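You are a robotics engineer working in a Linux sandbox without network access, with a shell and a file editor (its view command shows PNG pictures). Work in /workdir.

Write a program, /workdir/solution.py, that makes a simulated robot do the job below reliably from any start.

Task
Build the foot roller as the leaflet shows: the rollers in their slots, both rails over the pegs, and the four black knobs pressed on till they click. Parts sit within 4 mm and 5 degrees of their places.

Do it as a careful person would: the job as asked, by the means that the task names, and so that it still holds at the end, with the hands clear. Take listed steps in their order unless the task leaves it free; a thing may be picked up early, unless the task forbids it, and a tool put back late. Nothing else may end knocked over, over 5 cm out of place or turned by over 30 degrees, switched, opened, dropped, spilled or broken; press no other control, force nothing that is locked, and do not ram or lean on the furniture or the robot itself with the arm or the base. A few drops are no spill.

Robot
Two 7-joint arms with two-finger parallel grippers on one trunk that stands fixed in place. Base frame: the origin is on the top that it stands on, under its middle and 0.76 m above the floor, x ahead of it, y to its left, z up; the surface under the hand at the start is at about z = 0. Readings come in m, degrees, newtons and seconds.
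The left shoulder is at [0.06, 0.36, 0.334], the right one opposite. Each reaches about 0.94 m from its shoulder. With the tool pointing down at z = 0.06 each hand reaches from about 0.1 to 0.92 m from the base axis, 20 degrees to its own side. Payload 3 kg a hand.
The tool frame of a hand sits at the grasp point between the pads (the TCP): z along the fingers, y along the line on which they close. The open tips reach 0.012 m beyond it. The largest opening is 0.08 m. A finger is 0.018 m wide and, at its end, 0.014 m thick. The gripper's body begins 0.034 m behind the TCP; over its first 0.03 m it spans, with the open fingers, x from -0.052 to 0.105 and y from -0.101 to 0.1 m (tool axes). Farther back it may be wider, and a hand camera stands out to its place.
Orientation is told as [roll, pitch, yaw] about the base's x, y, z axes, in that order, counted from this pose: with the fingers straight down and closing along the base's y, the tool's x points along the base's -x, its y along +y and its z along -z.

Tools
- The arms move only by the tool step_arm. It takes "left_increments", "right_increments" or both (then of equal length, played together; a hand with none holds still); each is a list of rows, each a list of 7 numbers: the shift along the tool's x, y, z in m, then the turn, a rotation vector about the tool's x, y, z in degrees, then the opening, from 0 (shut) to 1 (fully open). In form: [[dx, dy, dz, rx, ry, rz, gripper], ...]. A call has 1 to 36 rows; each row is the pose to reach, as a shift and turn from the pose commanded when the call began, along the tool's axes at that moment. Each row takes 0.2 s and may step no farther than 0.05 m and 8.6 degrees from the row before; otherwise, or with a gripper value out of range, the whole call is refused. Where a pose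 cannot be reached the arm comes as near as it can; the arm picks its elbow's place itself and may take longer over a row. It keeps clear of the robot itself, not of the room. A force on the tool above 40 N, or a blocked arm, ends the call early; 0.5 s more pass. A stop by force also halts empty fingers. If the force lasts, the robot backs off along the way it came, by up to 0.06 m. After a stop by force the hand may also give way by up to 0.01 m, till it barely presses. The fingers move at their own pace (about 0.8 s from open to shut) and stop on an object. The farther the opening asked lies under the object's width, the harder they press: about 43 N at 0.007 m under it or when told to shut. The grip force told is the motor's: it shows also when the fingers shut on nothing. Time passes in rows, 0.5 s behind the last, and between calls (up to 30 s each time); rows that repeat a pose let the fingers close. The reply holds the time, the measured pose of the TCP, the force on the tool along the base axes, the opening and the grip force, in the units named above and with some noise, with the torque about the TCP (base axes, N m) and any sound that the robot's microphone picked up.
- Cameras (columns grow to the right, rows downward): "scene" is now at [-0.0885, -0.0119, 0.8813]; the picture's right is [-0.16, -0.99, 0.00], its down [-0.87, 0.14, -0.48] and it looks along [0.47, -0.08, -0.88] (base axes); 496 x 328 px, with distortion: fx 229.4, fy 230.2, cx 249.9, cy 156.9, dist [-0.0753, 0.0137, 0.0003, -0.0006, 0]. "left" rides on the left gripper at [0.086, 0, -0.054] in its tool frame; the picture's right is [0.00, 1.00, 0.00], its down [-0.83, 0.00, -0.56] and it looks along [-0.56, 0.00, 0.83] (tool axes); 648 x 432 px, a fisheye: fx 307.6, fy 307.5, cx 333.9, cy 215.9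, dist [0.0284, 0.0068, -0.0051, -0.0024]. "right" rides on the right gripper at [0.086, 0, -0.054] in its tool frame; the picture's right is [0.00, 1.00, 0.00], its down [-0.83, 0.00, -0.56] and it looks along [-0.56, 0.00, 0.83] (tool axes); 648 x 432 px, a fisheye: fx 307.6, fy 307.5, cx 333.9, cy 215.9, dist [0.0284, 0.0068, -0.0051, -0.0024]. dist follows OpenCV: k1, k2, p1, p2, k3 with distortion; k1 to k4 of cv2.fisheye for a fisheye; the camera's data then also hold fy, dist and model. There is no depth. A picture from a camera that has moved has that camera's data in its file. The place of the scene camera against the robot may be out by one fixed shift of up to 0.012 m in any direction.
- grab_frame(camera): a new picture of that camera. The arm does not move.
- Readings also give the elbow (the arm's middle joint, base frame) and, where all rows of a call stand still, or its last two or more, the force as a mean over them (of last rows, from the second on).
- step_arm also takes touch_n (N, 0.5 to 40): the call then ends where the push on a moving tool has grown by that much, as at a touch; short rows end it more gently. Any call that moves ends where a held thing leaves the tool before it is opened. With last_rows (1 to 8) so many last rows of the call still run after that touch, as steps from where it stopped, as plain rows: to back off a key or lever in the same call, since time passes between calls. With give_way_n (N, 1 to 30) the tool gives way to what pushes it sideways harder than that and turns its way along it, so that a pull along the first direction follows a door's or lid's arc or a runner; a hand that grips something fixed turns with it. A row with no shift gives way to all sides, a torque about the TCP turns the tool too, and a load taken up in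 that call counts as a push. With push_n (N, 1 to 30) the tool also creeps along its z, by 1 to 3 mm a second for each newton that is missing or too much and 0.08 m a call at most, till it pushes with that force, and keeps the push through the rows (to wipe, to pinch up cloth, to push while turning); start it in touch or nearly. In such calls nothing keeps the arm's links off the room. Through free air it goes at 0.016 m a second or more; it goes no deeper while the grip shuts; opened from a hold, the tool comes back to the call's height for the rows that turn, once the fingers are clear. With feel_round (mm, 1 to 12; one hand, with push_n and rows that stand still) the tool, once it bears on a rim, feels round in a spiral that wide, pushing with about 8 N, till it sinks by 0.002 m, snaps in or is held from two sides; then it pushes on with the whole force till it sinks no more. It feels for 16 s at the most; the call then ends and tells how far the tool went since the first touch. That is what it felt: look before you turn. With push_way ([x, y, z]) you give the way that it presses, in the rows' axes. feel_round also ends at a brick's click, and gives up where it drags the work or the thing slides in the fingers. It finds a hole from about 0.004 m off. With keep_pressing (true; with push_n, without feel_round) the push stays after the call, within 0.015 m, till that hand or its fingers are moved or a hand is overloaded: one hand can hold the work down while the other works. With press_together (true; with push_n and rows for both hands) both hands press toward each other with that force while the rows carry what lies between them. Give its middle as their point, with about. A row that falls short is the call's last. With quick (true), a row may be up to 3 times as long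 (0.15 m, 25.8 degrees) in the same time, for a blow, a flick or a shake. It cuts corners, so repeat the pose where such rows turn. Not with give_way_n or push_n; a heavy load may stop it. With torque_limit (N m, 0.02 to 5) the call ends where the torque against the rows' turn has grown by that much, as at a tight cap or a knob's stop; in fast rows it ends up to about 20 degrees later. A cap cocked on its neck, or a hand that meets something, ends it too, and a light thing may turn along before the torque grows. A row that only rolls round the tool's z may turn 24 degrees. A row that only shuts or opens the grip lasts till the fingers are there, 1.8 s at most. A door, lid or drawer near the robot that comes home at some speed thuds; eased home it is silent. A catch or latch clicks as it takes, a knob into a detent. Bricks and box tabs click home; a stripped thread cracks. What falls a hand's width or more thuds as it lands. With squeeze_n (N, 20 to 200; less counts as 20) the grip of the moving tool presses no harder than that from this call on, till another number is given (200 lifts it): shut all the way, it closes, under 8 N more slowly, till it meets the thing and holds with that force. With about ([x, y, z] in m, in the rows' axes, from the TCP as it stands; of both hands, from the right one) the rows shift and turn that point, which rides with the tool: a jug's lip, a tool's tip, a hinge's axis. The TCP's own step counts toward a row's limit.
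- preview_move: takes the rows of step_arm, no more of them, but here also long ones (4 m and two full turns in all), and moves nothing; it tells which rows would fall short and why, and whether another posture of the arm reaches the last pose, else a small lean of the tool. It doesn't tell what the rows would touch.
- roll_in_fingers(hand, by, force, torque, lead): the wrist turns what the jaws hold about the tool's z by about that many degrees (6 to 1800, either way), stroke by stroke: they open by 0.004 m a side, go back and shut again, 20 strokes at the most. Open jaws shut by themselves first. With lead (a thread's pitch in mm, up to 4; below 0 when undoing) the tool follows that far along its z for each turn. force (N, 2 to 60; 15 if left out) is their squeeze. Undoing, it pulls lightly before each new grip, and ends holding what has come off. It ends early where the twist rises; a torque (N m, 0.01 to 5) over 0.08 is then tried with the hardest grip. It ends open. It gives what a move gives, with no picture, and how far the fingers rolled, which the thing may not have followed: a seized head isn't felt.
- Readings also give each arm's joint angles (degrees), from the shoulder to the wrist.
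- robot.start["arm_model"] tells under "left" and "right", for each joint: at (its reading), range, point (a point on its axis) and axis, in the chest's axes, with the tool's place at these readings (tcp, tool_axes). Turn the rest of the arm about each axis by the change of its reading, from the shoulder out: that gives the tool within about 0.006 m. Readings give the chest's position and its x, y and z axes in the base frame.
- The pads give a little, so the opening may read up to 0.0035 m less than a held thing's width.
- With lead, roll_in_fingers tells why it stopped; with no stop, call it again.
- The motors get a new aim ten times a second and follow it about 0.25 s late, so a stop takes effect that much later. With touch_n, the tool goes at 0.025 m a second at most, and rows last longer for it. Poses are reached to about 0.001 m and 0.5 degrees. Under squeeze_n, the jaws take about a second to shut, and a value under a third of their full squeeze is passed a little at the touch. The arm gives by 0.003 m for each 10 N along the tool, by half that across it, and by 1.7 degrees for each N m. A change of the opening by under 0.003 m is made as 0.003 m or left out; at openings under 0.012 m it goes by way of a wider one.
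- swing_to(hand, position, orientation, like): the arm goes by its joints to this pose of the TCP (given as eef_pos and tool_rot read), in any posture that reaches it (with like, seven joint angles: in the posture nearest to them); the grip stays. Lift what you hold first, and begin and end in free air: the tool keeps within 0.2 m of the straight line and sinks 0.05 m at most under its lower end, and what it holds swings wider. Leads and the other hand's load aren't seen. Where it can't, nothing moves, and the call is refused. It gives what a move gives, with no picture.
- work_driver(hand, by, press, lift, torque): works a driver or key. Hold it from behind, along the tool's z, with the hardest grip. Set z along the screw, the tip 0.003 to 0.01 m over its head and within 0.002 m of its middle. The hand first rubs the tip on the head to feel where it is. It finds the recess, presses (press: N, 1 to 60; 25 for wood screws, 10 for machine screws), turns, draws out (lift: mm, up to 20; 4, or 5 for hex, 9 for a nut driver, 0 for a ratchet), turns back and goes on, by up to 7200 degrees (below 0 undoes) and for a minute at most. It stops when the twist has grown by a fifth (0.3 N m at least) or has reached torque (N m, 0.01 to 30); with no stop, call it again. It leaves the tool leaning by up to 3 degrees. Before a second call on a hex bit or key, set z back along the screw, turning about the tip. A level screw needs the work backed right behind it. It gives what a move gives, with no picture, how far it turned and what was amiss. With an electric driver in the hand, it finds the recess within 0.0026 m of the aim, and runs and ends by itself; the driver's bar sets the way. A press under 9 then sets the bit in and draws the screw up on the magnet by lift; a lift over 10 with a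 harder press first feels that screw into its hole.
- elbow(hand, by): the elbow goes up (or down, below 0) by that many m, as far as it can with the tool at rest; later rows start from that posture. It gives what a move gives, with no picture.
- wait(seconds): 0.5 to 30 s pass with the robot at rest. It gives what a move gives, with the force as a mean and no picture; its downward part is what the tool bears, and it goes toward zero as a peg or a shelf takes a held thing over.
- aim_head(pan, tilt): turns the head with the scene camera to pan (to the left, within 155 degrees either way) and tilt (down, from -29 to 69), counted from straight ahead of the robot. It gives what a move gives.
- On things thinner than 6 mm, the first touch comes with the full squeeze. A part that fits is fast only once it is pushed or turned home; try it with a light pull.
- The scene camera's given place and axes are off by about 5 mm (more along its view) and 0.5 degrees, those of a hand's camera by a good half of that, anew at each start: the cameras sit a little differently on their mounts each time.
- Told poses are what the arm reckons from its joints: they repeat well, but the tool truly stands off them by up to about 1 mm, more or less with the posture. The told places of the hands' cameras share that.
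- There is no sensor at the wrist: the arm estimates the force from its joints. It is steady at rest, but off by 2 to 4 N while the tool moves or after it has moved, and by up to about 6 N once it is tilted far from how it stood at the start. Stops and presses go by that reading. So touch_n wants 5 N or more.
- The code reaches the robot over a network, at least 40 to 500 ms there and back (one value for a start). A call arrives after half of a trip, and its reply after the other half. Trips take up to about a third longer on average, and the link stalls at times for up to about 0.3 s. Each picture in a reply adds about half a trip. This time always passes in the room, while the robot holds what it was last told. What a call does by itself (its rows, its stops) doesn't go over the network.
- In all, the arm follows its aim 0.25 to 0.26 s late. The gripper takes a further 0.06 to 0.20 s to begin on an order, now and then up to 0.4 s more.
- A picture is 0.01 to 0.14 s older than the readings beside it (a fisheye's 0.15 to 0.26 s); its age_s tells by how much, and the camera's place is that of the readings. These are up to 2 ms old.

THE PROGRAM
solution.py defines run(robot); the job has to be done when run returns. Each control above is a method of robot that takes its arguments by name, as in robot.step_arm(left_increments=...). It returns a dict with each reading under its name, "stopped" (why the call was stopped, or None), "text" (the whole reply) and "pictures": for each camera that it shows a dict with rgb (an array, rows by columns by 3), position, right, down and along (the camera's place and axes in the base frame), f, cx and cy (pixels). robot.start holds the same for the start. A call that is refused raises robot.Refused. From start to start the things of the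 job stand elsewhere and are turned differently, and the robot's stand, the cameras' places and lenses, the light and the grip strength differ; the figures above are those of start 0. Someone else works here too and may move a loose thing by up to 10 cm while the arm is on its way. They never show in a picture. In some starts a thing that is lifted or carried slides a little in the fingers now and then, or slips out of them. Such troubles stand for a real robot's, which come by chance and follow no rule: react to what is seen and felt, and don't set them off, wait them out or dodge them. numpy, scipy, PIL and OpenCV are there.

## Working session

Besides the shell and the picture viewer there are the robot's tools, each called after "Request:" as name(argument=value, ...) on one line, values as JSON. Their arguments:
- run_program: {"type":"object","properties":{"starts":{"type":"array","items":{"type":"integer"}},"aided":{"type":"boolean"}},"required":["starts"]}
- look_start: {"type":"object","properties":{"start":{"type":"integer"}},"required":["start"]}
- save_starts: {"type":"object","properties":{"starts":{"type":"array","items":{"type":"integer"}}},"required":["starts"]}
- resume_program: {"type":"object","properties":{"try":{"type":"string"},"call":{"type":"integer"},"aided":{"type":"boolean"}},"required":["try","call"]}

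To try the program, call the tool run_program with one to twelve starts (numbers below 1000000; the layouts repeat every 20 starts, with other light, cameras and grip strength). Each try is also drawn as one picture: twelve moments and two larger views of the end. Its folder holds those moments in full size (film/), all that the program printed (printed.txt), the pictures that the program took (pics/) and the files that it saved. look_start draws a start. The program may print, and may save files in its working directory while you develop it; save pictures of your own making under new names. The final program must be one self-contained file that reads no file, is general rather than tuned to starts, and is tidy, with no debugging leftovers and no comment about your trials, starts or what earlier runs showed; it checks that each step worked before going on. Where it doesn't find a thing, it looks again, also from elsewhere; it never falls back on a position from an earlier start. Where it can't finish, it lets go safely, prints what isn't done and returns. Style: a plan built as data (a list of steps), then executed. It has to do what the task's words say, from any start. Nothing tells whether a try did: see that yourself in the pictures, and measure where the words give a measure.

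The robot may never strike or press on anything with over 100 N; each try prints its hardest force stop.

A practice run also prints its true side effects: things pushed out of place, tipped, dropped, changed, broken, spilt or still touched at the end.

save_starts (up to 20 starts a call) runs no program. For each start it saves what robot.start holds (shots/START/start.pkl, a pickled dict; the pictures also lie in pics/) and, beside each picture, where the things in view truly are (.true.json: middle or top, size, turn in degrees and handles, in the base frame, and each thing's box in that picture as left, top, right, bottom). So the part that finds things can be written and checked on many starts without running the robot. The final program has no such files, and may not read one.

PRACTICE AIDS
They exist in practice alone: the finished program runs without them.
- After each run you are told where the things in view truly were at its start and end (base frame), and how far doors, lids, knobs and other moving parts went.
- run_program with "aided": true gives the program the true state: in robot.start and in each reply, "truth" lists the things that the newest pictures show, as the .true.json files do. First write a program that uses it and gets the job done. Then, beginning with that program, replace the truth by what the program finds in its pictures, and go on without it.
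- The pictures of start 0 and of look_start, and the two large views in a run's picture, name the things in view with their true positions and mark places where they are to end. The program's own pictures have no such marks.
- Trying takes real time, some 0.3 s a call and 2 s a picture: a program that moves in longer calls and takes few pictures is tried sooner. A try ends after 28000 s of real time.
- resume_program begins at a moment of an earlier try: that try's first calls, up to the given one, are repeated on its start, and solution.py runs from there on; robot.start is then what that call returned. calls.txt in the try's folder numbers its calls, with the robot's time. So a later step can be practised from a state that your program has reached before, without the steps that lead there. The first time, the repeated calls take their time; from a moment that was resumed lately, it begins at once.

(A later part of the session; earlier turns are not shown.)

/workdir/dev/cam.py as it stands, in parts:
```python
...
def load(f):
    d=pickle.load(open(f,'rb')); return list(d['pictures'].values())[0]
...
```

```bash
cd /workdir; ls; ls dev runs; cat dev/base.py; cat dev/cam.py; cat dev/kin.py
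```

```text
dev
pics
runs
shots
solution.py
start0
dev:
aided2.py
base.py
cam.py
kin.py
mont.py
mp.py

runs:
002_start1
003_start0
004_start0
005_start0
006_start11
006_start16
006_start4
006_start7
import numpy as np, pickle, json
from scipy.spatial.transform import Rotation as Rot
R0=np.diag([-1.,1.,-1.])
def rpy2R(r): return Rot.from_euler('xyz',r,degrees=True).as_matrix()@R0
class Bot:
    def __init__(s,robot):
        s.r=robot; s.last=robot.start; s.g={h:min(1,robot.start[h+'_opening']/0.08) for h in('left','right')}; s.n=0
    def pose(s,h): return np.array(s.last[h+'_eef_pos']), rpy2R(s.last[h+'_tool_rot'])
    def rows(s,h,p,rpy,g=None,step=0.04,hold=0):
        p0,Ra=s.pose(h); Rb=rpy2R(rpy)
        d=Ra.T@(np.array(p)-p0); rv=Rot.from_matrix(Ra.T@Rb).as_rotvec(degrees=True)
        n=int(max(1,np.ceil(np.linalg.norm(d)/step),np.ceil(np.linalg.norm(rv)/8)))
        if g is not None: s.g[h]=g/0.08
        return [[*map(float,d*min(1,k/n)),*map(float,rv*min(1,k/n)),float(s.g[h])] for k in range(1,n+1+hold)]
    def move(s,h,p,rpy,g=None,step=0.04,hold=0,**kw):
        s.last=s.r.step_arm(**{h+'_increments':s.rows(h,p,rpy,g,step,hold)},**kw)
        s.show(h,p); return s.last
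    def show(s,h,p=None):
        L=s.last
        print(h,'t',L['t'],'want',None if p is None else np.round(p,4),'got',L[h+'_eef_pos'],L[h+'_tool_rot'],'F',L[h+'_wrist_force'],'T',L[h+'_wrist_torque'],'op',L[h+'_opening'],L[h+'_grip_force'],'J',L[h+'_joint angles'],'stop',L['stopped'],list(L.get('pictures',{})))
    def snap(s,c,name):
        r=s.r.grab_frame(camera=c)
        pickle.dump({**s.last,**r},open(f'{name}.pkl','wb')); print('SNAP',name); return r
def things(r,name): 
    T=r['truth']
    if isinstance(T,dict): T=T['things']
    return [t for t in T if t['name']==name]
import numpy as np, cv2, pickle
from scipy.spatial.transform import Rotation as Rot
def load(f):
    d=pickle.load(open(f,'rb')); return list(d['pictures'].values())[0]
def proj(pic,P,dR=None,dp=None):
    R=np.array([pic['right'],pic['down'],pic['along']]); c=np.array(pic['position'])
    q=(P-c)@R.T
    if dp is not None: q=q-dp
    if dR is not None: q=q@Rot.from_rotvec(dR).as_matrix()
    k=pic['dist']
    if pic['model']=='fisheye':
        r=np.hypot(q[...,0],q[...,1])+1e-12; th=np.arctan2(r,q[...,2]); t2=th*th
        s=th*(1+t2*(k[0]+t2*(k[1]+t2*(k[2]+t2*k[3]))))/r
        x,y=q[...,0]*s,q[...,1]*s
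    else:
        a,b=q[...,0]/q[...,2],q[...,1]/q[...,2]; r2=a*a+b*b; s=1+r2*(k[0]+r2*(k[1]+r2*k[4]))
        x=a*s+2*k[2]*a*b+k[3]*(r2+2*a*a); y=b*s+k[2]*(r2+2*b*b)+2*k[3]*a*b
    return np.stack([pic['f']*x+pic['cx'],pic['fy']*y+pic['cy']],-1)
def ortho(pic,c,yaw,z,hx,hy,res,grid=0.01,**kw):
    u=np.arange(-hx,hx,res); v=np.arange(hy,-hy,-res); U,V=np.meshgrid(u,v)
    a=np.radians(yaw); P=np.stack([c[0]+U*np.cos(a)-V*np.sin(a),c[1]+U*np.sin(a)+V*np.cos(a),U*0+z],-1)
    m=proj(pic,P,**kw).astype(np.float32)
    im=cv2.remap(pic['rgb'],m[...,0],m[...,1],cv2.INTER_CUBIC)
    im=np.clip(im.astype(float)*1.5,0,255).astype(np.uint8)
    if grid:
        for x in np.arange(-round(hx/grid),round(hx/grid)+1)*grid:
            for y in np.arange(-round(hy/grid),round(hy/grid)+1)*grid:
                cv2.circle(im,(int(round((x+hx)/res)),int(round((hy-y)/res))),2 if (round(x/grid)%5==0 and round(y/grid)%5==0) else 1,(0,255,255),-1)
    return im
def save(f,im): cv2.imwrite(f,im[...,::-1])
import numpy as np,pickle,json
from scipy.spatial.transform import Rotation as Rot
from scipy.optimize import least_squares
from base import rpy2R
S=pickle.load(open('../shots/0/start.pkl','rb')); AM=S['arm_model']
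def fk(h,q):
    m=AM[h]; R=np.eye(3); t=np.zeros(3); pts=[]
    for i in range(7):
        p=np.array(m['point'][i]); a=np.array(m['axis'][i]); a=a/np.linalg.norm(a)
        pts.append(R@p+t+[0,0,0.334])
        Ri=Rot.from_rotvec(a*np.radians(q[i]-m['at'][i])).as_matrix()
        t=t+R@(p-Ri@p); R=R@Ri
    return R@np.array(m['tcp'])+t+[0,0,0.334],R@np.array(m['tool_axes']).T,np.array(pts)
def ik(h,p,R,q0,w=0):
    lo,hi=np.array(AM[h]['range']).T
    def f(q):
        pp,RR,_=fk(h,q); return np.r_[(pp-p)*1000,Rot.from_matrix(RR@R.T).as_rotvec(degrees=True)*3,w*(q-q0)]
    r=least_squares(f,np.clip(q0,lo+2.1,hi-2.1),bounds=(lo+2,hi-2),max_nfev=60); return r.x,np.linalg.norm(r.fun[:6])
if __name__=='__main__':
    for s in range(20):
        K={tuple(t['centre']) for c in ['scene','left','right'] for t in json.load(open(f'../shots/{s}/pics/000_{c}.true.json'))['things'] if t['name']=='press knob'}
        print(s,' '.join('(%.3f,%.3f R%.2f L%.2f)'%(k[0],k[1],np.hypot(k[0]-.06,k[1]+.36),np.hypot(k[0]-.06,k[1]-.36)) for k in sorted(K)))
    rng=np.random.default_rng(0); lo,hi=np.array(AM['right']['range']).T
    np.set_printoptions(precision=2,suppress=True,linewidth=200)
    for p in ([0.21,-0.32,0.022],[0.25,-0.413,0.022]):
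        print(p); out=[]
        for k in range(60):
            q,e=ik('right',np.array(p),rpy2R([0,0,170]),rng.uniform(lo,hi))
            if e<0.5: out.append((q,fk('right',q)[2]))
        for q,P in sorted(out,key=lambda o:o[1][3][1])[::2]: print(q.round(0),'elbow',P[3],'wrist',P[4])
```

```bash
cd /workdir; cat dev/aided2.py | sed -n 1,260p
```

```text
import numpy as np, pickle, json
from scipy.spatial.transform import Rotation as Rot
R0=np.diag([-1.,1.,-1.])
def rpy2R(r): return Rot.from_euler('xyz',r,degrees=True).as_matrix()@R0
class Bot:
    def __init__(s,robot):
        s.r=robot; s.last=robot.start; s.g={h:min(1,robot.start[h+'_opening']/0.08) for h in('left','right')}; s.n=0
    def pose(s,h): return np.array(s.last[h+'_eef_pos']), rpy2R(s.last[h+'_tool_rot'])
    def rows(s,h,p,rpy,g=None,step=0.04,hold=0):
        p0,Ra=s.pose(h); Rb=rpy2R(rpy)
        d=Ra.T@(np.array(p)-p0); rv=Rot.from_matrix(Ra.T@Rb).as_rotvec(degrees=True)
        n=int(max(1,np.ceil(np.linalg.norm(d)/step),np.ceil(np.linalg.norm(rv)/8)))
        if g is not None: s.g[h]=g/0.08
        return [[*map(float,d*min(1,k/n)),*map(float,rv*min(1,k/n)),float(s.g[h])] for k in range(1,n+1+hold)]
    def move(s,h,p,rpy,g=None,step=0.04,hold=0,**kw):
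        s.last=s.r.step_arm(**{h+'_increments':s.rows(h,p,rpy,g,step,hold)},**kw)
        s.show(h,p); return s.last
    def show(s,h,p=None):
        L=s.last
        print(h,'t',L['t'],'want',None if p is None else np.round(p,4),'got',L[h+'_eef_pos'],L[h+'_tool_rot'],'F',L[h+'_wrist_force'],'T',L[h+'_wrist_torque'],'op',L[h+'_opening'],L[h+'_grip_force'],'J',L[h+'_joint angles'],'stop',L['stopped'],list(L.get('pictures',{})))
    def snap(s,c,name):
        r=s.r.grab_frame(camera=c)
        pickle.dump({**s.last,**r},open(f'{name}.pkl','wb')); print('SNAP',name); return r
def things(r,name): 
    T=r['truth']
    if isinstance(T,dict): T=T['things']
    return [t for t in T if t['name']==name]
from scipy.optimize import least_squares
PARK={'left':[0.42,0.52,0.38],'right':[0.42,-0.52,0.38]}
def run(robot):
    b=Bot(robot); AM=robot.start['arm_model']
    def fk(h,q):
        m=AM[h]; R=np.eye(3); t=np.zeros(3)
        for i in range(7):
            p=np.array(m['point'][i]); a=np.array(m['axis'][i]); a=a/np.linalg.norm(a)
            Ri=Rot.from_rotvec(a*np.radians(q[i]-m['at'][i])).as_matrix(); t=t+R@(p-Ri@p); R=R@Ri
        return R@np.array(m['tcp'])+t+[0,0,0.334],R@np.array(m['tool_axes']).T
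    def ik(h,p,ya,q0):
        lo,hi=np.array(AM[h]['range']).T; R=rpy2R([0,0,ya]); q0=np.array(q0,float)
        def f(q):
            pp,RR=fk(h,q); return np.r_[(pp-p)*1000,Rot.from_matrix(RR@R.T).as_rotvec(degrees=True)*3,0.02*(q-q0)*[0,0,1,0,2,0,0]]
        r=least_squares(f,np.clip(q0,lo+3.1,hi-3.1),bounds=(lo+3,hi-3),max_nfev=60); print('IK',r.x.round(0),np.linalg.norm(r.fun[:6]).round(2)); return r.x
    def snd():
        for l in b.last['text'].split('\n'):
            if not any(l.startswith(k) for k in ('t:','left_','right_','chest','head','stops so','stopped in')) and 'joints allow' not in l: print('   >>',l)
    def swing(h,p,ya,q0):
        q=ik(h,np.array(p),ya,q0)
        try: b.last=robot.swing_to(hand=h,position=[float(x) for x in p],orientation=[0,0,float((ya+180)%360-180)],like=[float(x) for x in q]); b.show(h,p); snd()
        except robot.Refused as e: print('REFUSED',e)
    W={}
    def see(c,name):
        r=b.snap(c,name); T=r['truth']
        for n in ['foot roller frame','beaded roller','knobbly roller','ribbed roller','keeper rail','press knob','left foot roller parts tray','right foot roller parts tray']:
            ts=things(r,n); old=W.setdefault(n,[])
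            fresh=not old
            for t in ts:
                if fresh: old.append(t); continue
                k=min(range(len(old)),key=lambda k:np.linalg.norm(np.subtract(old[k]['centre'],t['centre'])))
                if np.linalg.norm(np.subtract(old[k]['centre'],t['centre']))>0.003 and not (n==cur[0]): print('MOVED',n,old[k]['centre'],t['centre'],old[k]['yaw'],t['yaw'],t['tilt'])
                if n!=cur[0] or not cur[1]: old[k]=t
        return r
    cur=[None,False]
    def near(r,n,p):
        ts=things(r,n)
        return min(ts,key=lambda t:np.linalg.norm(np.subtract(t['centre'],p))) if ts else None
    def held(r,n,h,tag):
        p,R=b.pose(h); t=near(r,n,p)
        if t is None: print('HELD',tag,'none'); return np.zeros(3)
        d=np.array(t['centre'])-p; print('HELD',tag,n,(d*1000).round(1),'yaw',t['yaw'],'tilt',t['tilt'],'op',b.last[h+'_opening'],t['centre']); return d
    for h in ('left','right'):
        p,_=b.pose(h); b.move(h,[p[0],p[1],0.36],[0,0,0]); b.move(h,PARK[h],[0,0,0])
    S=see('scene','s0')
    def fr(u,v,z):
        F=W['foot roller frame'][0]; fc=F['centre']; a=F['yaw']+90
        c,s=np.cos(np.radians(a)),np.sin(np.radians(a)); return np.array([fc[0]+u*c-v*s,fc[1]+u*s+v*c,z])
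    A=lambda:W['foot roller frame'][0]['yaw']+90
    h='right'
    b.move(h,[0.4,-0.3,0.35],[0,0,0]); b.move(h,[0.24,-0.06,0.33],[0,0,0],hold=1); S=see(h,'over')
    for k,y in enumerate([0,175,90]):
        if k==1: b.move(h,fr(0,0,0.18),[0,0,A()+90])
        b.move(h,fr(0,0,0.18),[0,0,A()+y],hold=1); see(h,f'calR{k}')
    def pick(h,k,name,T,tag,yawf,zg,g):
        cur[:]=[name,False]
        b.move(h,[*T['centre'][:2],0.12],[0,0,yawf(T)],g=g,hold=1); r=see(h,f'{tag}_hover')
        T2=near(r,name,T['centre']); print('PICK',tag,T['centre'],T2['centre'],T2['yaw'],T2['tilt']); T=T2; x,y,z=T['centre']; ya=yawf(T)
        b.move(h,[x,y,0.06],[0,0,ya],hold=1)
        if k%2==0: see(h,f'{tag}_pre')
        b.move(h,[x,y,z+zg],[0,0,ya],step=0.01,touch_n=10); snd()
        b.move(h,[x,y,z+zg],[0,0,ya],g=0.0,hold=3); snd()
        b.move(h,[x,y,0.11],[0,0,ya],hold=1); snd(); cur[1]=True
        return b.last[h+'_opening']>0.008
    plan=[('beaded roller',0,-0.5),('beaded roller',1,0.5),('knobbly roller',0,-1.5),('knobbly roller',1,1.5),('ribbed roller',0,-2.5),('ribbed roller',1,2.5)]
    for k,(name,i,slot) in enumerate(plan):
        T=sorted(things(S,name),key=lambda t:t['centre'][0])[i]
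        ok=pick(h,k,name,T,f'ro{k}',lambda T:(T['yaw']+90)%180,0.004,0.036)
        b.move(h,fr(slot*0.0436,0,0.11),[0,0,A()+90]); snd()
        b.move(h,fr(slot*0.0436,0,0.09),[0,0,A()+90],hold=1); snd(); r=see(h,f'ro{k}_above'); d=held(r,name,h,f'ro{k}')
        if b.last[h+'_opening']<0.008: print('LOST'); b.move(h,fr(0,0,0.15),[0,0,A()+90],g=0.08,hold=1); see(h,f'ro{k}_lost'); continue
        b.move(h,fr(slot*0.0436,0,0.052)-d,[0,0,A()+90],hold=1)
        b.move(h,fr(slot*0.0436,0,0.036)-d,[0,0,A()+90],step=0.004,touch_n=8); snd()
        p,_=b.pose(h)
        b.move(h,p,[0,0,A()+90],g=0.033,hold=2); snd()
        b.move(h,fr(slot*0.0436,0,0.12),[0,0,A()+90],step=0.02); snd()
    b.move(h,fr(0,0,0.18),[0,0,A()+90],g=0.08,hold=1); see(h,'rollers_done')
    b.move(h,[0.4,-0.3,0.3],[0,0,0]); b.move(h,PARK[h],[0,0,0])
    h='left'
    b.move(h,[0.4,0.2,0.3],[0,0,0])
    for k,y in enumerate([-170,-90,0]):
        b.move(h,fr(0,0,0.18),[0,0,A()+y],hold=1); see(h,f'calL{k}')
    def still(h,n=2,**kw):
        b.last=robot.step_arm(**{h+'_increments':[[0,0,0,0,0,0,b.g[h]]]*n},**kw); b.show(h); snd()
    for k,T in enumerate(sorted(things(S,'keeper rail'),key=lambda t:-t['centre'][1])):
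        v=[0.072,-0.072][k]; name='keeper rail'
        ok=pick(h,k,name,T,f'ra{k}',lambda T:T['yaw']%180-90,0.005,0.034)
        b.move(h,fr(0,v+0.03*np.sign(v),0.11),[0,0,A()],hold=1); snd(); r=see(h,f'ra{k}_side'); d=held(r,name,h,f'ra{k}')
        if b.last[h+'_opening']<0.008: print('LOST'); b.move(h,fr(0,0,0.15),[0,0,A()],g=0.08,hold=1); see(h,f'ra{k}_lost'); continue
        b.move(h,fr(0,v,0.077)-d,[0,0,A()],hold=1); snd()
        b.move(h,fr(0,v,0.046)-d,[0,0,A()],step=0.004,touch_n=8); snd()
        if k==0: still(h,push_n=12,feel_round=3)
        else: still(h,n=15,push_n=12,give_way_n=4)
        p,_=b.pose(h)
        b.move(h,p,[0,0,A()],g=0.028,hold=2); snd()
        b.move(h,fr(0,v,0.13),[0,0,A()],step=0.02,hold=1); snd(); r=see(h,f'ra{k}_after'); held(r,name,h,'after')
    b.move(h,fr(0,0,0.18),[0,0,A()-90],g=0.08,hold=1); see(h,'rails_done')
    b.move(h,[0.4,0.2,0.3],[0,0,0]); b.move(h,PARK[h],[0,0,0])
    h='right'; name='press knob'
    FL=[15,15,0,160,150,0,-40]; NO=[40,5,0,150,0,25,-30]
    for k,T in enumerate(sorted(things(S,name),key=lambda t:t['centre'][0])):
        x,y,z=T['centre']; u,v=[(-1,-1),(-1,1),(1,-1),(1,1)][k]; u*=0.0872; v*=0.072
        R=np.hypot(x-0.06,y+0.36); ya=-90 if R>0.25 else -135
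        if k==0: b.move(h,[0.4,-0.25,0.25],[0,0,0])
        if R<0.33: swing(h,[0.33,-0.25,0.18],ya,FL)
        else: swing(h,[0.38,-0.27,0.18],-80,[15,0,0,155,0,25,95]); ya=-80
        ok=pick(h,k,name,T,f'kn{k}',lambda T:ya,0.008,0.04)
        P=fr(u,v,0.11); 
        if k==0: yp=-90
        else: yp=A()+90*np.sign(v)*1 if v>0 else A()+0; swing(h,[0.35,-0.15,0.18],yp,NO)
        b.move(h,P,[0,0,yp],hold=1); snd(); r=see(h,f'kn{k}_side'); d=held(r,name,h,f'kn{k}')
        if b.last[h+'_opening']<0.008: print('LOST'); b.move(h,fr(0,0,0.15),[0,0,yp],g=0.08,hold=1); see(h,f'kn{k}_lost'); continue
        b.move(h,fr(u,v,0.082)-d,[0,0,yp],hold=1); snd()
        b.move(h,fr(u,v,0.062)-d,[0,0,yp],step=0.004,touch_n=8); snd()
        still(h,push_n=30,feel_round=3)
        p,_=b.pose(h)
        b.move(h,p,[0,0,yp],g=0.03,hold=2); snd()
        b.move(h,fr(u,v,0.14),[0,0,yp],step=0.02,hold=1); snd()
    b.move(h,fr(0,0,0.18),[0,0,A()+90],g=0.08,hold=1); see(h,'all_done')
    b.move(h,[0.4,-0.3,0.3],[0,0,0]); b.move(h,PARK[h],[0,0,0])
```

```bash
cd /workdir/runs; for s in 7 16 11 4; do echo "=== $s"; grep -v -e MOVED -e SNAP 006_start$s/printed.txt | grep -e PICK -e HELD -e LOST -e '>>' -e REFUSED | cut -c1-190 | awk '!seen[$0]++' | head -70; done | head -230
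```

```text
=== 7
PICK ro0 [0.207, 0.175, 0.021] [0.207, 0.175, 0.021] 8.0 90
HELD ro0 beaded roller [ 0.3  0.4 -3.4] yaw 3.0 tilt 90 op 0.0267 [0.246, -0.047, 0.086]
PICK ro1 [0.347, 0.195, 0.021] [0.347, 0.195, 0.021] 8.0 90
HELD ro1 beaded roller [ 0.5 -0.7 -4.2] yaw 1.0 tilt 90 op 0.0267 [0.289, -0.047, 0.086]
PICK ro2 [0.161, 0.169, 0.021] [0.16, 0.169, 0.021] 8.0 90
HELD ro2 knobbly roller [-0.1  0.6 -5.8] yaw 2.0 tilt 90 op 0.027 [0.199, -0.049, 0.084]
PICK ro3 [0.395, 0.202, 0.021] [0.394, 0.202, 0.021] -172.0 90
HELD ro3 knobbly roller [-0.1  0.1 -5.5] yaw -180.0 tilt 90 op 0.027 [0.333, -0.044, 0.085]
PICK ro4 [0.254, 0.182, 0.021] [0.254, 0.182, 0.021] 7.0 90
HELD ro4 ribbed roller [ 0.1  0.9 -4.7] yaw 1.0 tilt 90 op 0.0267 [0.157, -0.05, 0.085]
PICK ro5 [0.302, 0.189, 0.021] [0.301, 0.189, 0.021] -172.0 90
HELD ro5 ribbed roller [ 0.5 -0.7 -4.7] yaw -177.0 tilt 90 op 0.027 [0.377, -0.043, 0.086]
PICK ra0 [0.298, -0.199, 0.021] [0.298, -0.199, 0.021] -91.0 0
HELD ra0 keeper rail [ 0.2  0.2 -6.1] yaw -88.0 tilt 0 op 0.017 [0.26, 0.055, 0.104]
   >> the left tool went since the first touch: [0.0005, 0.0012, 0.0]
HELD after keeper rail [  0.5   0.6 -81.1] yaw -88.0 tilt 0 op 0.0282 [0.262, 0.026, 0.049]
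PICK ra1 [0.298, -0.253, 0.021] [0.298, -0.253, 0.021] -91.0 0
HELD ra1 keeper rail [-0.6  0.6 -5.5] yaw -88.0 tilt 0 op 0.017 [0.267, -0.147, 0.104]
HELD after keeper rail [  0.   -1.5 -80.4] yaw -88.0 tilt 0 op 0.0282 [0.266, -0.119, 0.049]
PICK kn0 [0.206, -0.315, 0.014] [0.206, -0.315, 0.014] -91.0 0
   >> right hand out of reach, approached as far as the arm can: row 1 (row 1: joint 4 at its end (1 is at the shoulder); short by 0.01 m and 0.0 degrees)
   >> right hand out of reach, approached as far as the arm can: row 1 (row 1: joint 4 at its end (1 is at the shoulder); short by 0.036 m and 0.0 degrees)
   >> right hand out of reach, approached as far as the arm can: row 1 (row 1: joint 4 at its end (1 is at the shoulder); short by 0.04 m and 0.0 degrees)
   >> right hand out of reach, approached as far as the arm can: row 1 (row 1: joint 2, 4 at its end (1 is at the shoulder); short by 0.021 m and 5.0 degrees)
HELD kn0 press knob [ -26.7  -59.4 -147.7] yaw -91.0 tilt 0 op 0.0 [0.266, -0.316, 0.014]
LOST
REFUSED it found no way there; nothing moved
PICK kn1 [0.266, -0.316, 0.014] [0.266, -0.316, 0.014] -91.0 0
   >> right hand out of reach, approached as far as the arm can: row 1 (row 1: joint 4 at its end (1 is at the shoulder); short by 0.006 m and 1.0 degrees)
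   >> right hand out of reach, approached as far as the arm can: row 1 (row 1: joint 4 at its end (1 is at the shoulder); short by 0.033 m and 4.0 degrees)
   >> right hand out of reach, approached as far as the arm can: row 1 (row 1: joint 4 at its end (1 is at the shoulder); short by 0.033 m and 5.0 degrees)
HELD kn1 press knob [  31.5 -338.7  -96.8] yaw -91.0 tilt 0 op 0.0 [0.206, -0.315, 0.014]
PICK kn2 [0.326, -0.317, 0.014] [0.326, -0.317, 0.014] -91.0 0
HELD kn2 press knob [-0.6 -0.7 -7.3] yaw 1.0 tilt 0 op 0.0183 [0.353, -0.115, 0.103]
   >> the right tool went since the first touch: [-0.0031, -0.0008, -0.0002]
PICK kn3 [0.386, -0.318, 0.014] [0.386, -0.318, 0.014] -91.0 0
   >> right hand out of reach, approached as far as the arm can: row 8 (row 8: joint 7 at its end (1 is at the shoulder); short by 0.015 m and 8.0 degrees)
HELD kn3 press knob [ 0.2  0.1 -7.4] yaw -145.0 tilt 0 op 0.0183 [0.375, -0.212, 0.102]
   >> right hand out of reach, approached as far as the arm can: row 1 (row 1: joint 7 at its end (1 is at the shoulder); short by 0.015 m and 8.0 degrees)
=== 16
PICK ro0 [0.264, 0.11, 0.021] [0.264, 0.11, 0.021] 4.0 90
HELD ro0 beaded roller [-0.4 -0.5 -4. ] yaw -5.0 tilt 90 op 0.0267 [0.287, -0.126, 0.086]
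PICK ro1 [0.405, 0.121, 0.021] [0.404, 0.121, 0.021] 4.0 90
HELD ro1 beaded roller [-0.8 -0.2 -3.4] yaw -8.0 tilt 90 op 0.0267 [0.33, -0.13, 0.086]
PICK ro2 [0.217, 0.107, 0.021] [0.217, 0.107, 0.021] -176.0 90
HELD ro2 knobbly roller [-0.3  0.1 -5.4] yaw 174.0 tilt 90 op 0.027 [0.244, -0.121, 0.085]
PICK ro3 [0.453, 0.125, 0.021] [0.449, 0.125, 0.021] -176.0 90
HELD ro3 knobbly roller [-0.8 -0.2 -6.1] yaw 174.0 tilt 90 op 0.027 [0.374, -0.135, 0.084]
PICK ro4 [0.311, 0.114, 0.021] [0.307, 0.115, 0.021] 4.0 90
HELD ro4 ribbed roller [-0.4 -1.4 -5.2] yaw -5.0 tilt 90 op 0.027 [0.2, -0.118, 0.085]
PICK ro5 [0.36, 0.118, 0.021] [0.353, 0.118, 0.021] -176.0 90
HELD ro5 ribbed roller [-0.9  0.2 -4. ] yaw 174.0 tilt 90 op 0.027 [0.418, -0.139, 0.086]
PICK ra0 [0.34, -0.296, 0.021] [0.34, -0.296, 0.021] -90.0 0
HELD ra0 keeper rail [ 0.4 -0.6 -5.9] yaw -96.0 tilt 0 op 0.0174 [0.319, -0.027, 0.104]
   >> the left tool went since the first touch: [0.0029, 0.0046, 0.0001]
HELD after keeper rail [  2.5   5.2 -81.5] yaw -97.0 tilt 0 op 0.0282 [0.319, -0.051, 0.049]
PICK ra1 [0.34, -0.35, 0.021] [0.34, -0.35, 0.021] -90.0 0
HELD ra1 keeper rail [ 0.1  0.5 -4.1] yaw -97.0 tilt 0 op 0.0174 [0.297, -0.223, 0.106]
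HELD after keeper rail [  0.2  -1.  -80.5] yaw -97.0 tilt 0 op 0.0285 [0.3, -0.194, 0.049]
PICK kn0 [0.25, -0.413, 0.014] [0.25, -0.413, 0.014] -90.0 0
   >> right hand out of reach, approached as far as the arm can: row 1 (row 1: the arm would meet the robot's body; short by 0.01 m and 0.0 degrees)
   >> right hand out of reach, approached as far as the arm can: row 1 (row 1: the arm would meet the robot's body; short by 0.039 m and 0.0 degrees)
   >> right hand out of reach, approached as far as the arm can: row 1 (row 1: joint 4 at its end (1 is at the shoulder); short by 0.036 m and 0.0 degrees)
   >> right hand out of reach, approached as far as the arm can: row 1 (row 1: the arm would meet the robot's body; short by 0.026 m and 7.0 degrees)
HELD kn0 press knob [   0.2 -121.  -150.2] yaw -90.0 tilt 0 op 0.0 [0.31, -0.413, 0.014]
LOST
PICK kn1 [0.31, -0.413, 0.014] [0.31, -0.413, 0.014] -90.0 0
   >> right hand out of reach, approached as far as the arm can: row 1 (row 1: the arm would meet the robot's body; short by 0.009 m and 0.0 degrees)
   >> right hand out of reach, approached as far as the arm can: row 1 (row 1: the arm would meet the robot's body; short by 0.033 m and 0.0 degrees)
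HELD kn1 press knob [  18.9 -372.8  -96. ] yaw -90.0 tilt 0 op 0.0 [0.25, -0.413, 0.014]
PICK kn2 [0.37, -0.413, 0.014] [0.37, -0.413, 0.014] -90.0 0
REFUSED it found no way there; nothing moved
HELD kn2 press knob [ 0.2 -0.2 -6.6] yaw -7.0 tilt 0 op 0.0183 [0.387, -0.204, 0.103]
   >> heard: snap
   >> the right tool went since the first touch: [-0.0015, 0.0021, -0.0028]
PICK kn3 [0.43, -0.413, 0.014] [0.43, -0.413, 0.014] -90.0 0
HELD kn3 press knob [-0.7  0.3 -7.9] yaw 71.0 tilt 0 op 0.018 [0.402, -0.059, 0.102]
   >> the right tool went since the first touch: [0.0013, -0.0036, -0.0009]
=== 11
PICK ro0 [0.303, 0.155, 0.021] [0.303, 0.155, 0.021] -6.0 90
HELD ro0 beaded roller [-0.3 -0.8 -3.8] yaw 1.0 tilt 90 op 0.0266 [0.388, -0.09, 0.086]
PICK ro1 [0.444, 0.141, 0.021] [0.443, 0.141, 0.021] -6.0 90
HELD ro1 beaded roller [ 0.2  1.4 -4. ] yaw 2.0 tilt 90 op 0.0266 [0.431, -0.087, 0.086]
PICK ro2 [0.256, 0.159, 0.021] [0.256, 0.159, 0.021] -6.0 90
HELD ro2 knobbly roller [ 0.1  0.4 -5.4] yaw 2.0 tilt 90 op 0.0269 [0.344, -0.09, 0.084]
PICK ro3 [0.492, 0.137, 0.021] [0.49, 0.137, 0.021] 174.0 90
HELD ro3 knobbly roller [ 0.  -1.4 -5.2] yaw -178.0 tilt 90 op 0.0269 [0.476, -0.09, 0.084]
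PICK ro4 [0.35, 0.15, 0.021] [0.351, 0.151, 0.021] -6.0 90
HELD ro4 ribbed roller [ 0.  -0.4 -4.4] yaw 1.0 tilt 90 op 0.0266 [0.302, -0.093, 0.086]
PICK ro5 [0.398, 0.146, 0.021] [0.398, 0.146, 0.021] -6.0 90
HELD ro5 ribbed roller [ 0.2 -0.5 -4.2] yaw 0.0 tilt 90 op 0.0266 [0.521, -0.088, 0.086]
PICK ra0 [0.336, -0.271, 0.021] [0.336, -0.271, 0.021] -80.0 0
HELD ra0 keeper rail [-0.2  0.4 -4.3] yaw -89.0 tilt 0 op 0.0173 [0.408, 0.012, 0.105]
   >> the left tool went since the first touch: [0.0029, 0.0033, 0.0]
HELD after keeper rail [  3.4   2.9 -80.8] yaw -89.0 tilt 0 op 0.0283 [0.413, -0.015, 0.049]
PICK ra1 [0.345, -0.324, 0.021] [0.345, -0.324, 0.021] -80.0 0
HELD ra1 keeper rail [ 0.3 -0.1 -5.2] yaw -89.0 tilt 0 op 0.017 [0.415, -0.189, 0.104]
HELD after keeper rail [  0.6  -1.1 -80.6] yaw -89.0 tilt 0 op 0.0281 [0.415, -0.16, 0.049]
PICK kn0 [0.267, -0.402, 0.014] [0.267, -0.402, 0.014] -80.0 0
   >> right hand out of reach, approached as far as the arm can: row 1 (row 1: joint 4 at its end (1 is at the shoulder); short by 0.01 m and 0.0 degrees)
   >> right hand out of reach, approached as far as the arm can: row 1 (row 1: the arm would meet the robot's body; short by 0.036 m and 0.0 degrees)
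   >> right hand out of reach, approached as far as the arm can: row 1 (row 1: the arm would meet the robot's body; short by 0.032 m and 0.0 degrees)
HELD kn0 press knob [  57.5 -221.1  -95.9] yaw -80.0 tilt 0 op 0.0 [0.385, -0.381, 0.014]
LOST
PICK kn1 [0.326, -0.392, 0.014] [0.326, -0.392, 0.014] -80.0 0
REFUSED it found no way there; nothing moved
   >> right hand out of reach, approached as far as the arm can: row 8 (row 8: joint 7 at its end (1 is at the shoulder); short by 0.003 m and 2.0 degrees)
HELD kn1 press knob [ 0.1 -0.1 -7.9] yaw -140.0 tilt 0 op 0.0178 [0.326, -0.264, 0.102]
   >> right hand out of reach, approached as far as the arm can: row 1 (row 1: joint 7 at its end (1 is at the shoulder); short by 0.016 m and 8.0 degrees)
=== 4
PICK ro0 [0.309, 0.157, 0.021] [0.309, 0.157, 0.021] -7.0 90
HELD ro0 beaded roller [-0.5  0.  -3.9] yaw 3.0 tilt 90 op 0.0267 [0.382, -0.084, 0.086]
PICK ro1 [0.449, 0.138, 0.021] [0.448, 0.138, 0.021] -7.0 90
HELD ro1 beaded roller [-0.5  0.9 -4.4] yaw 2.0 tilt 90 op 0.0267 [0.425, -0.082, 0.086]
PICK ro2 [0.263, 0.163, 0.021] [0.262, 0.163, 0.021] 173.0 90
HELD ro2 knobbly roller [-0.9  0.3 -4.9] yaw -178.0 tilt 90 op 0.0267 [0.337, -0.086, 0.085]
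PICK ro3 [0.497, 0.132, 0.021] [0.496, 0.133, 0.021] 173.0 90
HELD ro3 knobbly roller [-0.8 -0.1 -5.3] yaw -180.0 tilt 90 op 0.0267 [0.47, -0.082, 0.084]
PICK ro4 [0.356, 0.151, 0.021] [0.355, 0.151, 0.021] -7.0 90
HELD ro4 ribbed roller [-0.6 -0.4 -3.8] yaw 2.0 tilt 90 op 0.0267 [0.295, -0.088, 0.086]
PICK ro5 [0.404, 0.144, 0.021] [0.402, 0.145, 0.021] 173.0 90
HELD ro5 ribbed roller [-0.5 -0.3 -4.3] yaw -178.0 tilt 90 op 0.0267 [0.514, -0.08, 0.086]
PICK ra0 [0.392, -0.252, 0.021] [0.392, -0.252, 0.021] -88.0 0
HELD ra0 keeper rail [-0.3 -0.6 -4.7] yaw -88.0 tilt 0 op 0.017 [0.402, 0.017, 0.105]
   >> the left tool went since the first touch: [-0.001, 0.0022, -0.0001]
HELD after keeper rail [ -0.4   1.1 -80.6] yaw -89.0 tilt 0 op 0.0282 [0.403, -0.011, 0.049]
PICK ra1 [0.394, -0.306, 0.021] [0.394, -0.306, 0.021] -88.0 0
HELD ra1 keeper rail [ 0.2 -0.1 -5.7] yaw -89.0 tilt 0 op 0.017 [0.407, -0.185, 0.104]
HELD after keeper rail [  0.7   0.2 -81. ] yaw -89.0 tilt 0 op 0.0282 [0.407, -0.155, 0.049]
PICK kn0 [0.307, -0.373, 0.014] [0.307, -0.373, 0.014] -88.0 0
   >> right hand out of reach, approached as far as the arm can: row 1 (row 1: the arm would meet the robot's body; short by 0.01 m and 0.0 degrees)
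   >> right hand out of reach, approached as far as the arm can: row 1 (row 1: the arm would meet the robot's body; short by 0.035 m and 0.0 degrees)
   >> right hand out of reach, approached as far as the arm can: row 1 (row 1: the arm would meet the robot's body; short by 0.036 m and 0.0 degrees)
HELD kn0 press knob [ -11.9 -216.8  -96.1] yaw -88.0 tilt 0 op 0.0 [0.307, -0.373, 0.014]
LOST
   >> stopped (right hand): the force on the tool passed its limit at 40 N (the readings are from after the stop); the commanded pose is now the measured one
PICK kn1 [0.367, -0.37, 0.014] [0.367, -0.37, 0.014] -88.0 0
HELD kn1 press knob [-0.7  0.4 -8. ] yaw 101.0 tilt 0 op 0.018 [0.313, -0.041, 0.102]
   >> the right tool went since the first touch: [0.001, -0.0025, -0.0003]
PICK kn2 [0.427, -0.368, 0.014] [0.427, -0.368, 0.014] -87.0 0
HELD kn2 press knob [-0.2  0.2 -8. ] yaw -13.0 tilt 0 op 0.0174 [0.512, -0.159, 0.102]
   >> the right tool went since the first touch: [-0.003, 0.0034, -0.0001]
PICK kn3 [0.487, -0.365, 0.014] [0.487, -0.365, 0.014] -87.0 0
HELD kn3 press knob [-0.4 -0.3 -8.4] yaw 77.0 tilt 0 op 0.0174 [0.485, -0.013, 0.101]
   >> the right tool went since the first touch: [-0.0009, 0.0046, -0.0001]
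```

```bash
cd /workdir/dev; cat > lay.py <<'E'
import json,numpy as np
for s in range(20):
    T={}
    for c in ['scene','left','right']:
        for t in json.load(open(f'../shots/{s}/pics/000_{c}.true.json'))['things']: T[(t['name'],tuple(t.get('centre',t.get('top',[]))))]=t
    if s==0:
        for k,t in T.items(): print({a:b for a,b in t.items() if a!='box'})
    K=sorted(k[1] for k in T if k[0]=='press knob')
    B=[t for k,t in T.items() if 'box' in k[0] or 'stor' in k[0]]
    print(s,' '.join('(%.3f,%.3f R%.2f L%.2f)'%(k[0],k[1],np.hypot(k[0]-.06,k[1]+.36),np.hypot(k[0]-.06,k[1]-.36)) for k in K[:2]),[(b['name'],b['centre'],b['size'],b['yaw']) for b in B])
E
python3 lay.py | cut -c1-260; python3 -c "
import pickle,numpy as np
np.set_printoptions(precision=3,suppress=True)
S=pickle.load(open('../shots/0/start.pkl','rb'))
for h in ('left','right'):
  m=S['arm_model'][h]
  for k in m: print(h,k,m[k])
"
```

```text
{'name': 'foot roller frame', 'centre': [0.322, -0.035, 0.034], 'size': [0.162, 0.276, 0.067], 'yaw': -94.0, 'tilt': 0, 'foot_top_z': [0.0, 0.067]}
{'name': 'ribbed roller', 'centre': [0.316, 0.194, 0.021], 'size': [0.028, 0.028, 0.158], 'yaw': -4.0, 'tilt': 90, 'foot_top_z': [0.004, 0.038]}
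{'name': 'knobbly roller', 'centre': [0.223, 0.201, 0.021], 'size': [0.028, 0.028, 0.158], 'yaw': -4.0, 'tilt': 90, 'foot_top_z': [0.004, 0.038]}
{'name': 'beaded roller', 'centre': [0.27, 0.197, 0.021], 'size': [0.028, 0.028, 0.158], 'yaw': -4.0, 'tilt': 90, 'foot_top_z': [0.004, 0.038]}
{'name': 'beaded roller', 'centre': [0.41, 0.187, 0.021], 'size': [0.028, 0.028, 0.158], 'yaw': -4.0, 'tilt': 90, 'foot_top_z': [0.004, 0.038]}
{'name': 'knobbly roller', 'centre': [0.459, 0.183, 0.021], 'size': [0.028, 0.028, 0.158], 'yaw': 176.0, 'tilt': 90, 'foot_top_z': [0.004, 0.038]}
{'name': 'ribbed roller', 'centre': [0.365, 0.19, 0.021], 'size': [0.028, 0.028, 0.158], 'yaw': 176.0, 'tilt': 90, 'foot_top_z': [0.004, 0.038]}
{'name': 'keeper rail', 'centre': [0.338, -0.197, 0.021], 'size': [0.018, 0.276, 0.01], 'yaw': -93.0, 'tilt': 0, 'foot_top_z': [0.016, 0.026]}
{'name': 'keeper rail', 'centre': [0.335, -0.251, 0.021], 'size': [0.018, 0.276, 0.01], 'yaw': -93.0, 'tilt': 0, 'foot_top_z': [0.016, 0.026]}
{'name': 'press knob', 'centre': [0.242, -0.309, 0.014], 'size': [0.019, 0.019, 0.02], 'yaw': -93.0, 'tilt': 0, 'foot_top_z': [0.004, 0.025]}
{'name': 'press knob', 'centre': [0.302, -0.313, 0.014], 'size': [0.019, 0.019, 0.02], 'yaw': -93.0, 'tilt': 0, 'foot_top_z': [0.004, 0.025]}
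{'name': 'press knob', 'centre': [0.361, -0.316, 0.014], 'size': [0.019, 0.019, 0.02], 'yaw': -93.0, 'tilt': 0, 'foot_top_z': [0.004, 0.025]}
{'name': 'press knob', 'centre': [0.421, -0.319, 0.014], 'size': [0.019, 0.019, 0.02], 'yaw': -93.0, 'tilt': 0, 'foot_top_z': [0.004, 0.025]}
{'name': 'table box left latch', 'centre': [0.287, -0.427, 0.119], 'handles': [[0.287, -0.428, 0.111]], 'moves': 'turns', 'axis': [-1.0, -0.02, 0.0], 'pivot': [0.287, -0.434, 0.138], 'now': 148.0, 'shut_open': [0.0, 150.0]}
{'name': 'foot roller leaflet', 'centre': [0.657, -0.065, 0.133], 'size': [0.42, 0.193, 0.265], 'yaw': -86.0, 'tilt': 0, 'foot_top_z': [0.0, 0.265]}
{'name': 'right foot roller parts tray', 'centre': [0.335, -0.254, 0.008], 'size': [0.2, 0.3, 0.016], 'yaw': -93.0, 'tilt': 0, 'foot_top_z': [0.0, 0.016]}
left at [24.97, 4.42, 3.75, 118.71, -0.34, 56.88, 28.85]
left range [[-164.0, 164.0], [-99.0, 99.0], [-164.0, 164.0], [6.0, 174.0], [-164.0, 164.0], [-33.0, 179.0], [-209.0, 119.0]]
left point [[0.06, 0.36, 0.0], [0.06, 0.36, 0.0], [0.0821, 0.3497, 0.3151], [0.1542, 0.3102, 0.3087], [0.4755, 0.1335, 0.168], [0.4755, 0.1335, 0.168], [0.5526, 0.0909, 0.061]]
left axis [[0.0, 0.0, -1.0], [0.4221, 0.9065, 0.0], [-0.0699, 0.0326, -0.997], [0.4803, 0.8771, -0.005], [-0.7332, 0.4046, 0.5465], [0.4831, 0.8755, 0.0], [0.0, 0.0, 1.0]]
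left slides [False, False, False, False, False, False, False]
left tcp [0.5526, 0.0909, -0.039]
left tool_axes [[-1.0, 0.0007, 0.0], [0.0007, 1.0, 0.0], [0.0, 0.0, -1.0]]
right at [1.87, -20.09, 4.87, 152.57, 2.27, 47.46, 4.94]
right range [[-164.0, 164.0], [-99.0, 99.0], [-164.0, 164.0], [6.0, 174.0], [-164.0, 164.0], [-33.0, 179.0], [-209.0, 119.0]]
right point [[0.06, -0.36, 0.0], [0.06, -0.36, 0.0], [-0.0485, -0.3635, 0.2968], [0.0284, -0.354, 0.325], [0.3656, -0.3218, 0.1262], [0.3656, -0.3218, 0.1262], [0.4533, -0.3142, 0.0193]]
right axis [[0.0, 0.0, 1.0], [-0.0327, 0.9995, 0.0], [-0.3434, -0.0112, 0.9391], [-0.1123, 0.9933, -0.0292], [0.7343, 0.0631, -0.6759], [-0.0856, 0.9963, 0.0001], [0.0003, 0.0001, -1.0]]
right slides [False, False, False, False, False, False, False]
right tcp [0.4534, -0.3142, -0.0807]
right tool_axes [[-1.0, 0.0006, -0.0003], [0.0006, 1.0, 0.0001], [0.0003, 0.0001, -1.0]]Traceback (most recent call last):
  File "/workdir/dev/lay.py", line 10, in <module>
    print(s,' '.join('(%.3f,%.3f R%.2f L%.2f)'%(k[0],k[1],np.hypot(k[0]-.06,k[1]+.36),np.hypot(k[0]-.06,k[1]-.36)) for k in K[:2]),[(b['name'],b['centre'],b['size'],b['yaw']) for b in B])
                                                                                                                                                           ~^^^^^^^^
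KeyError: 'size'
```

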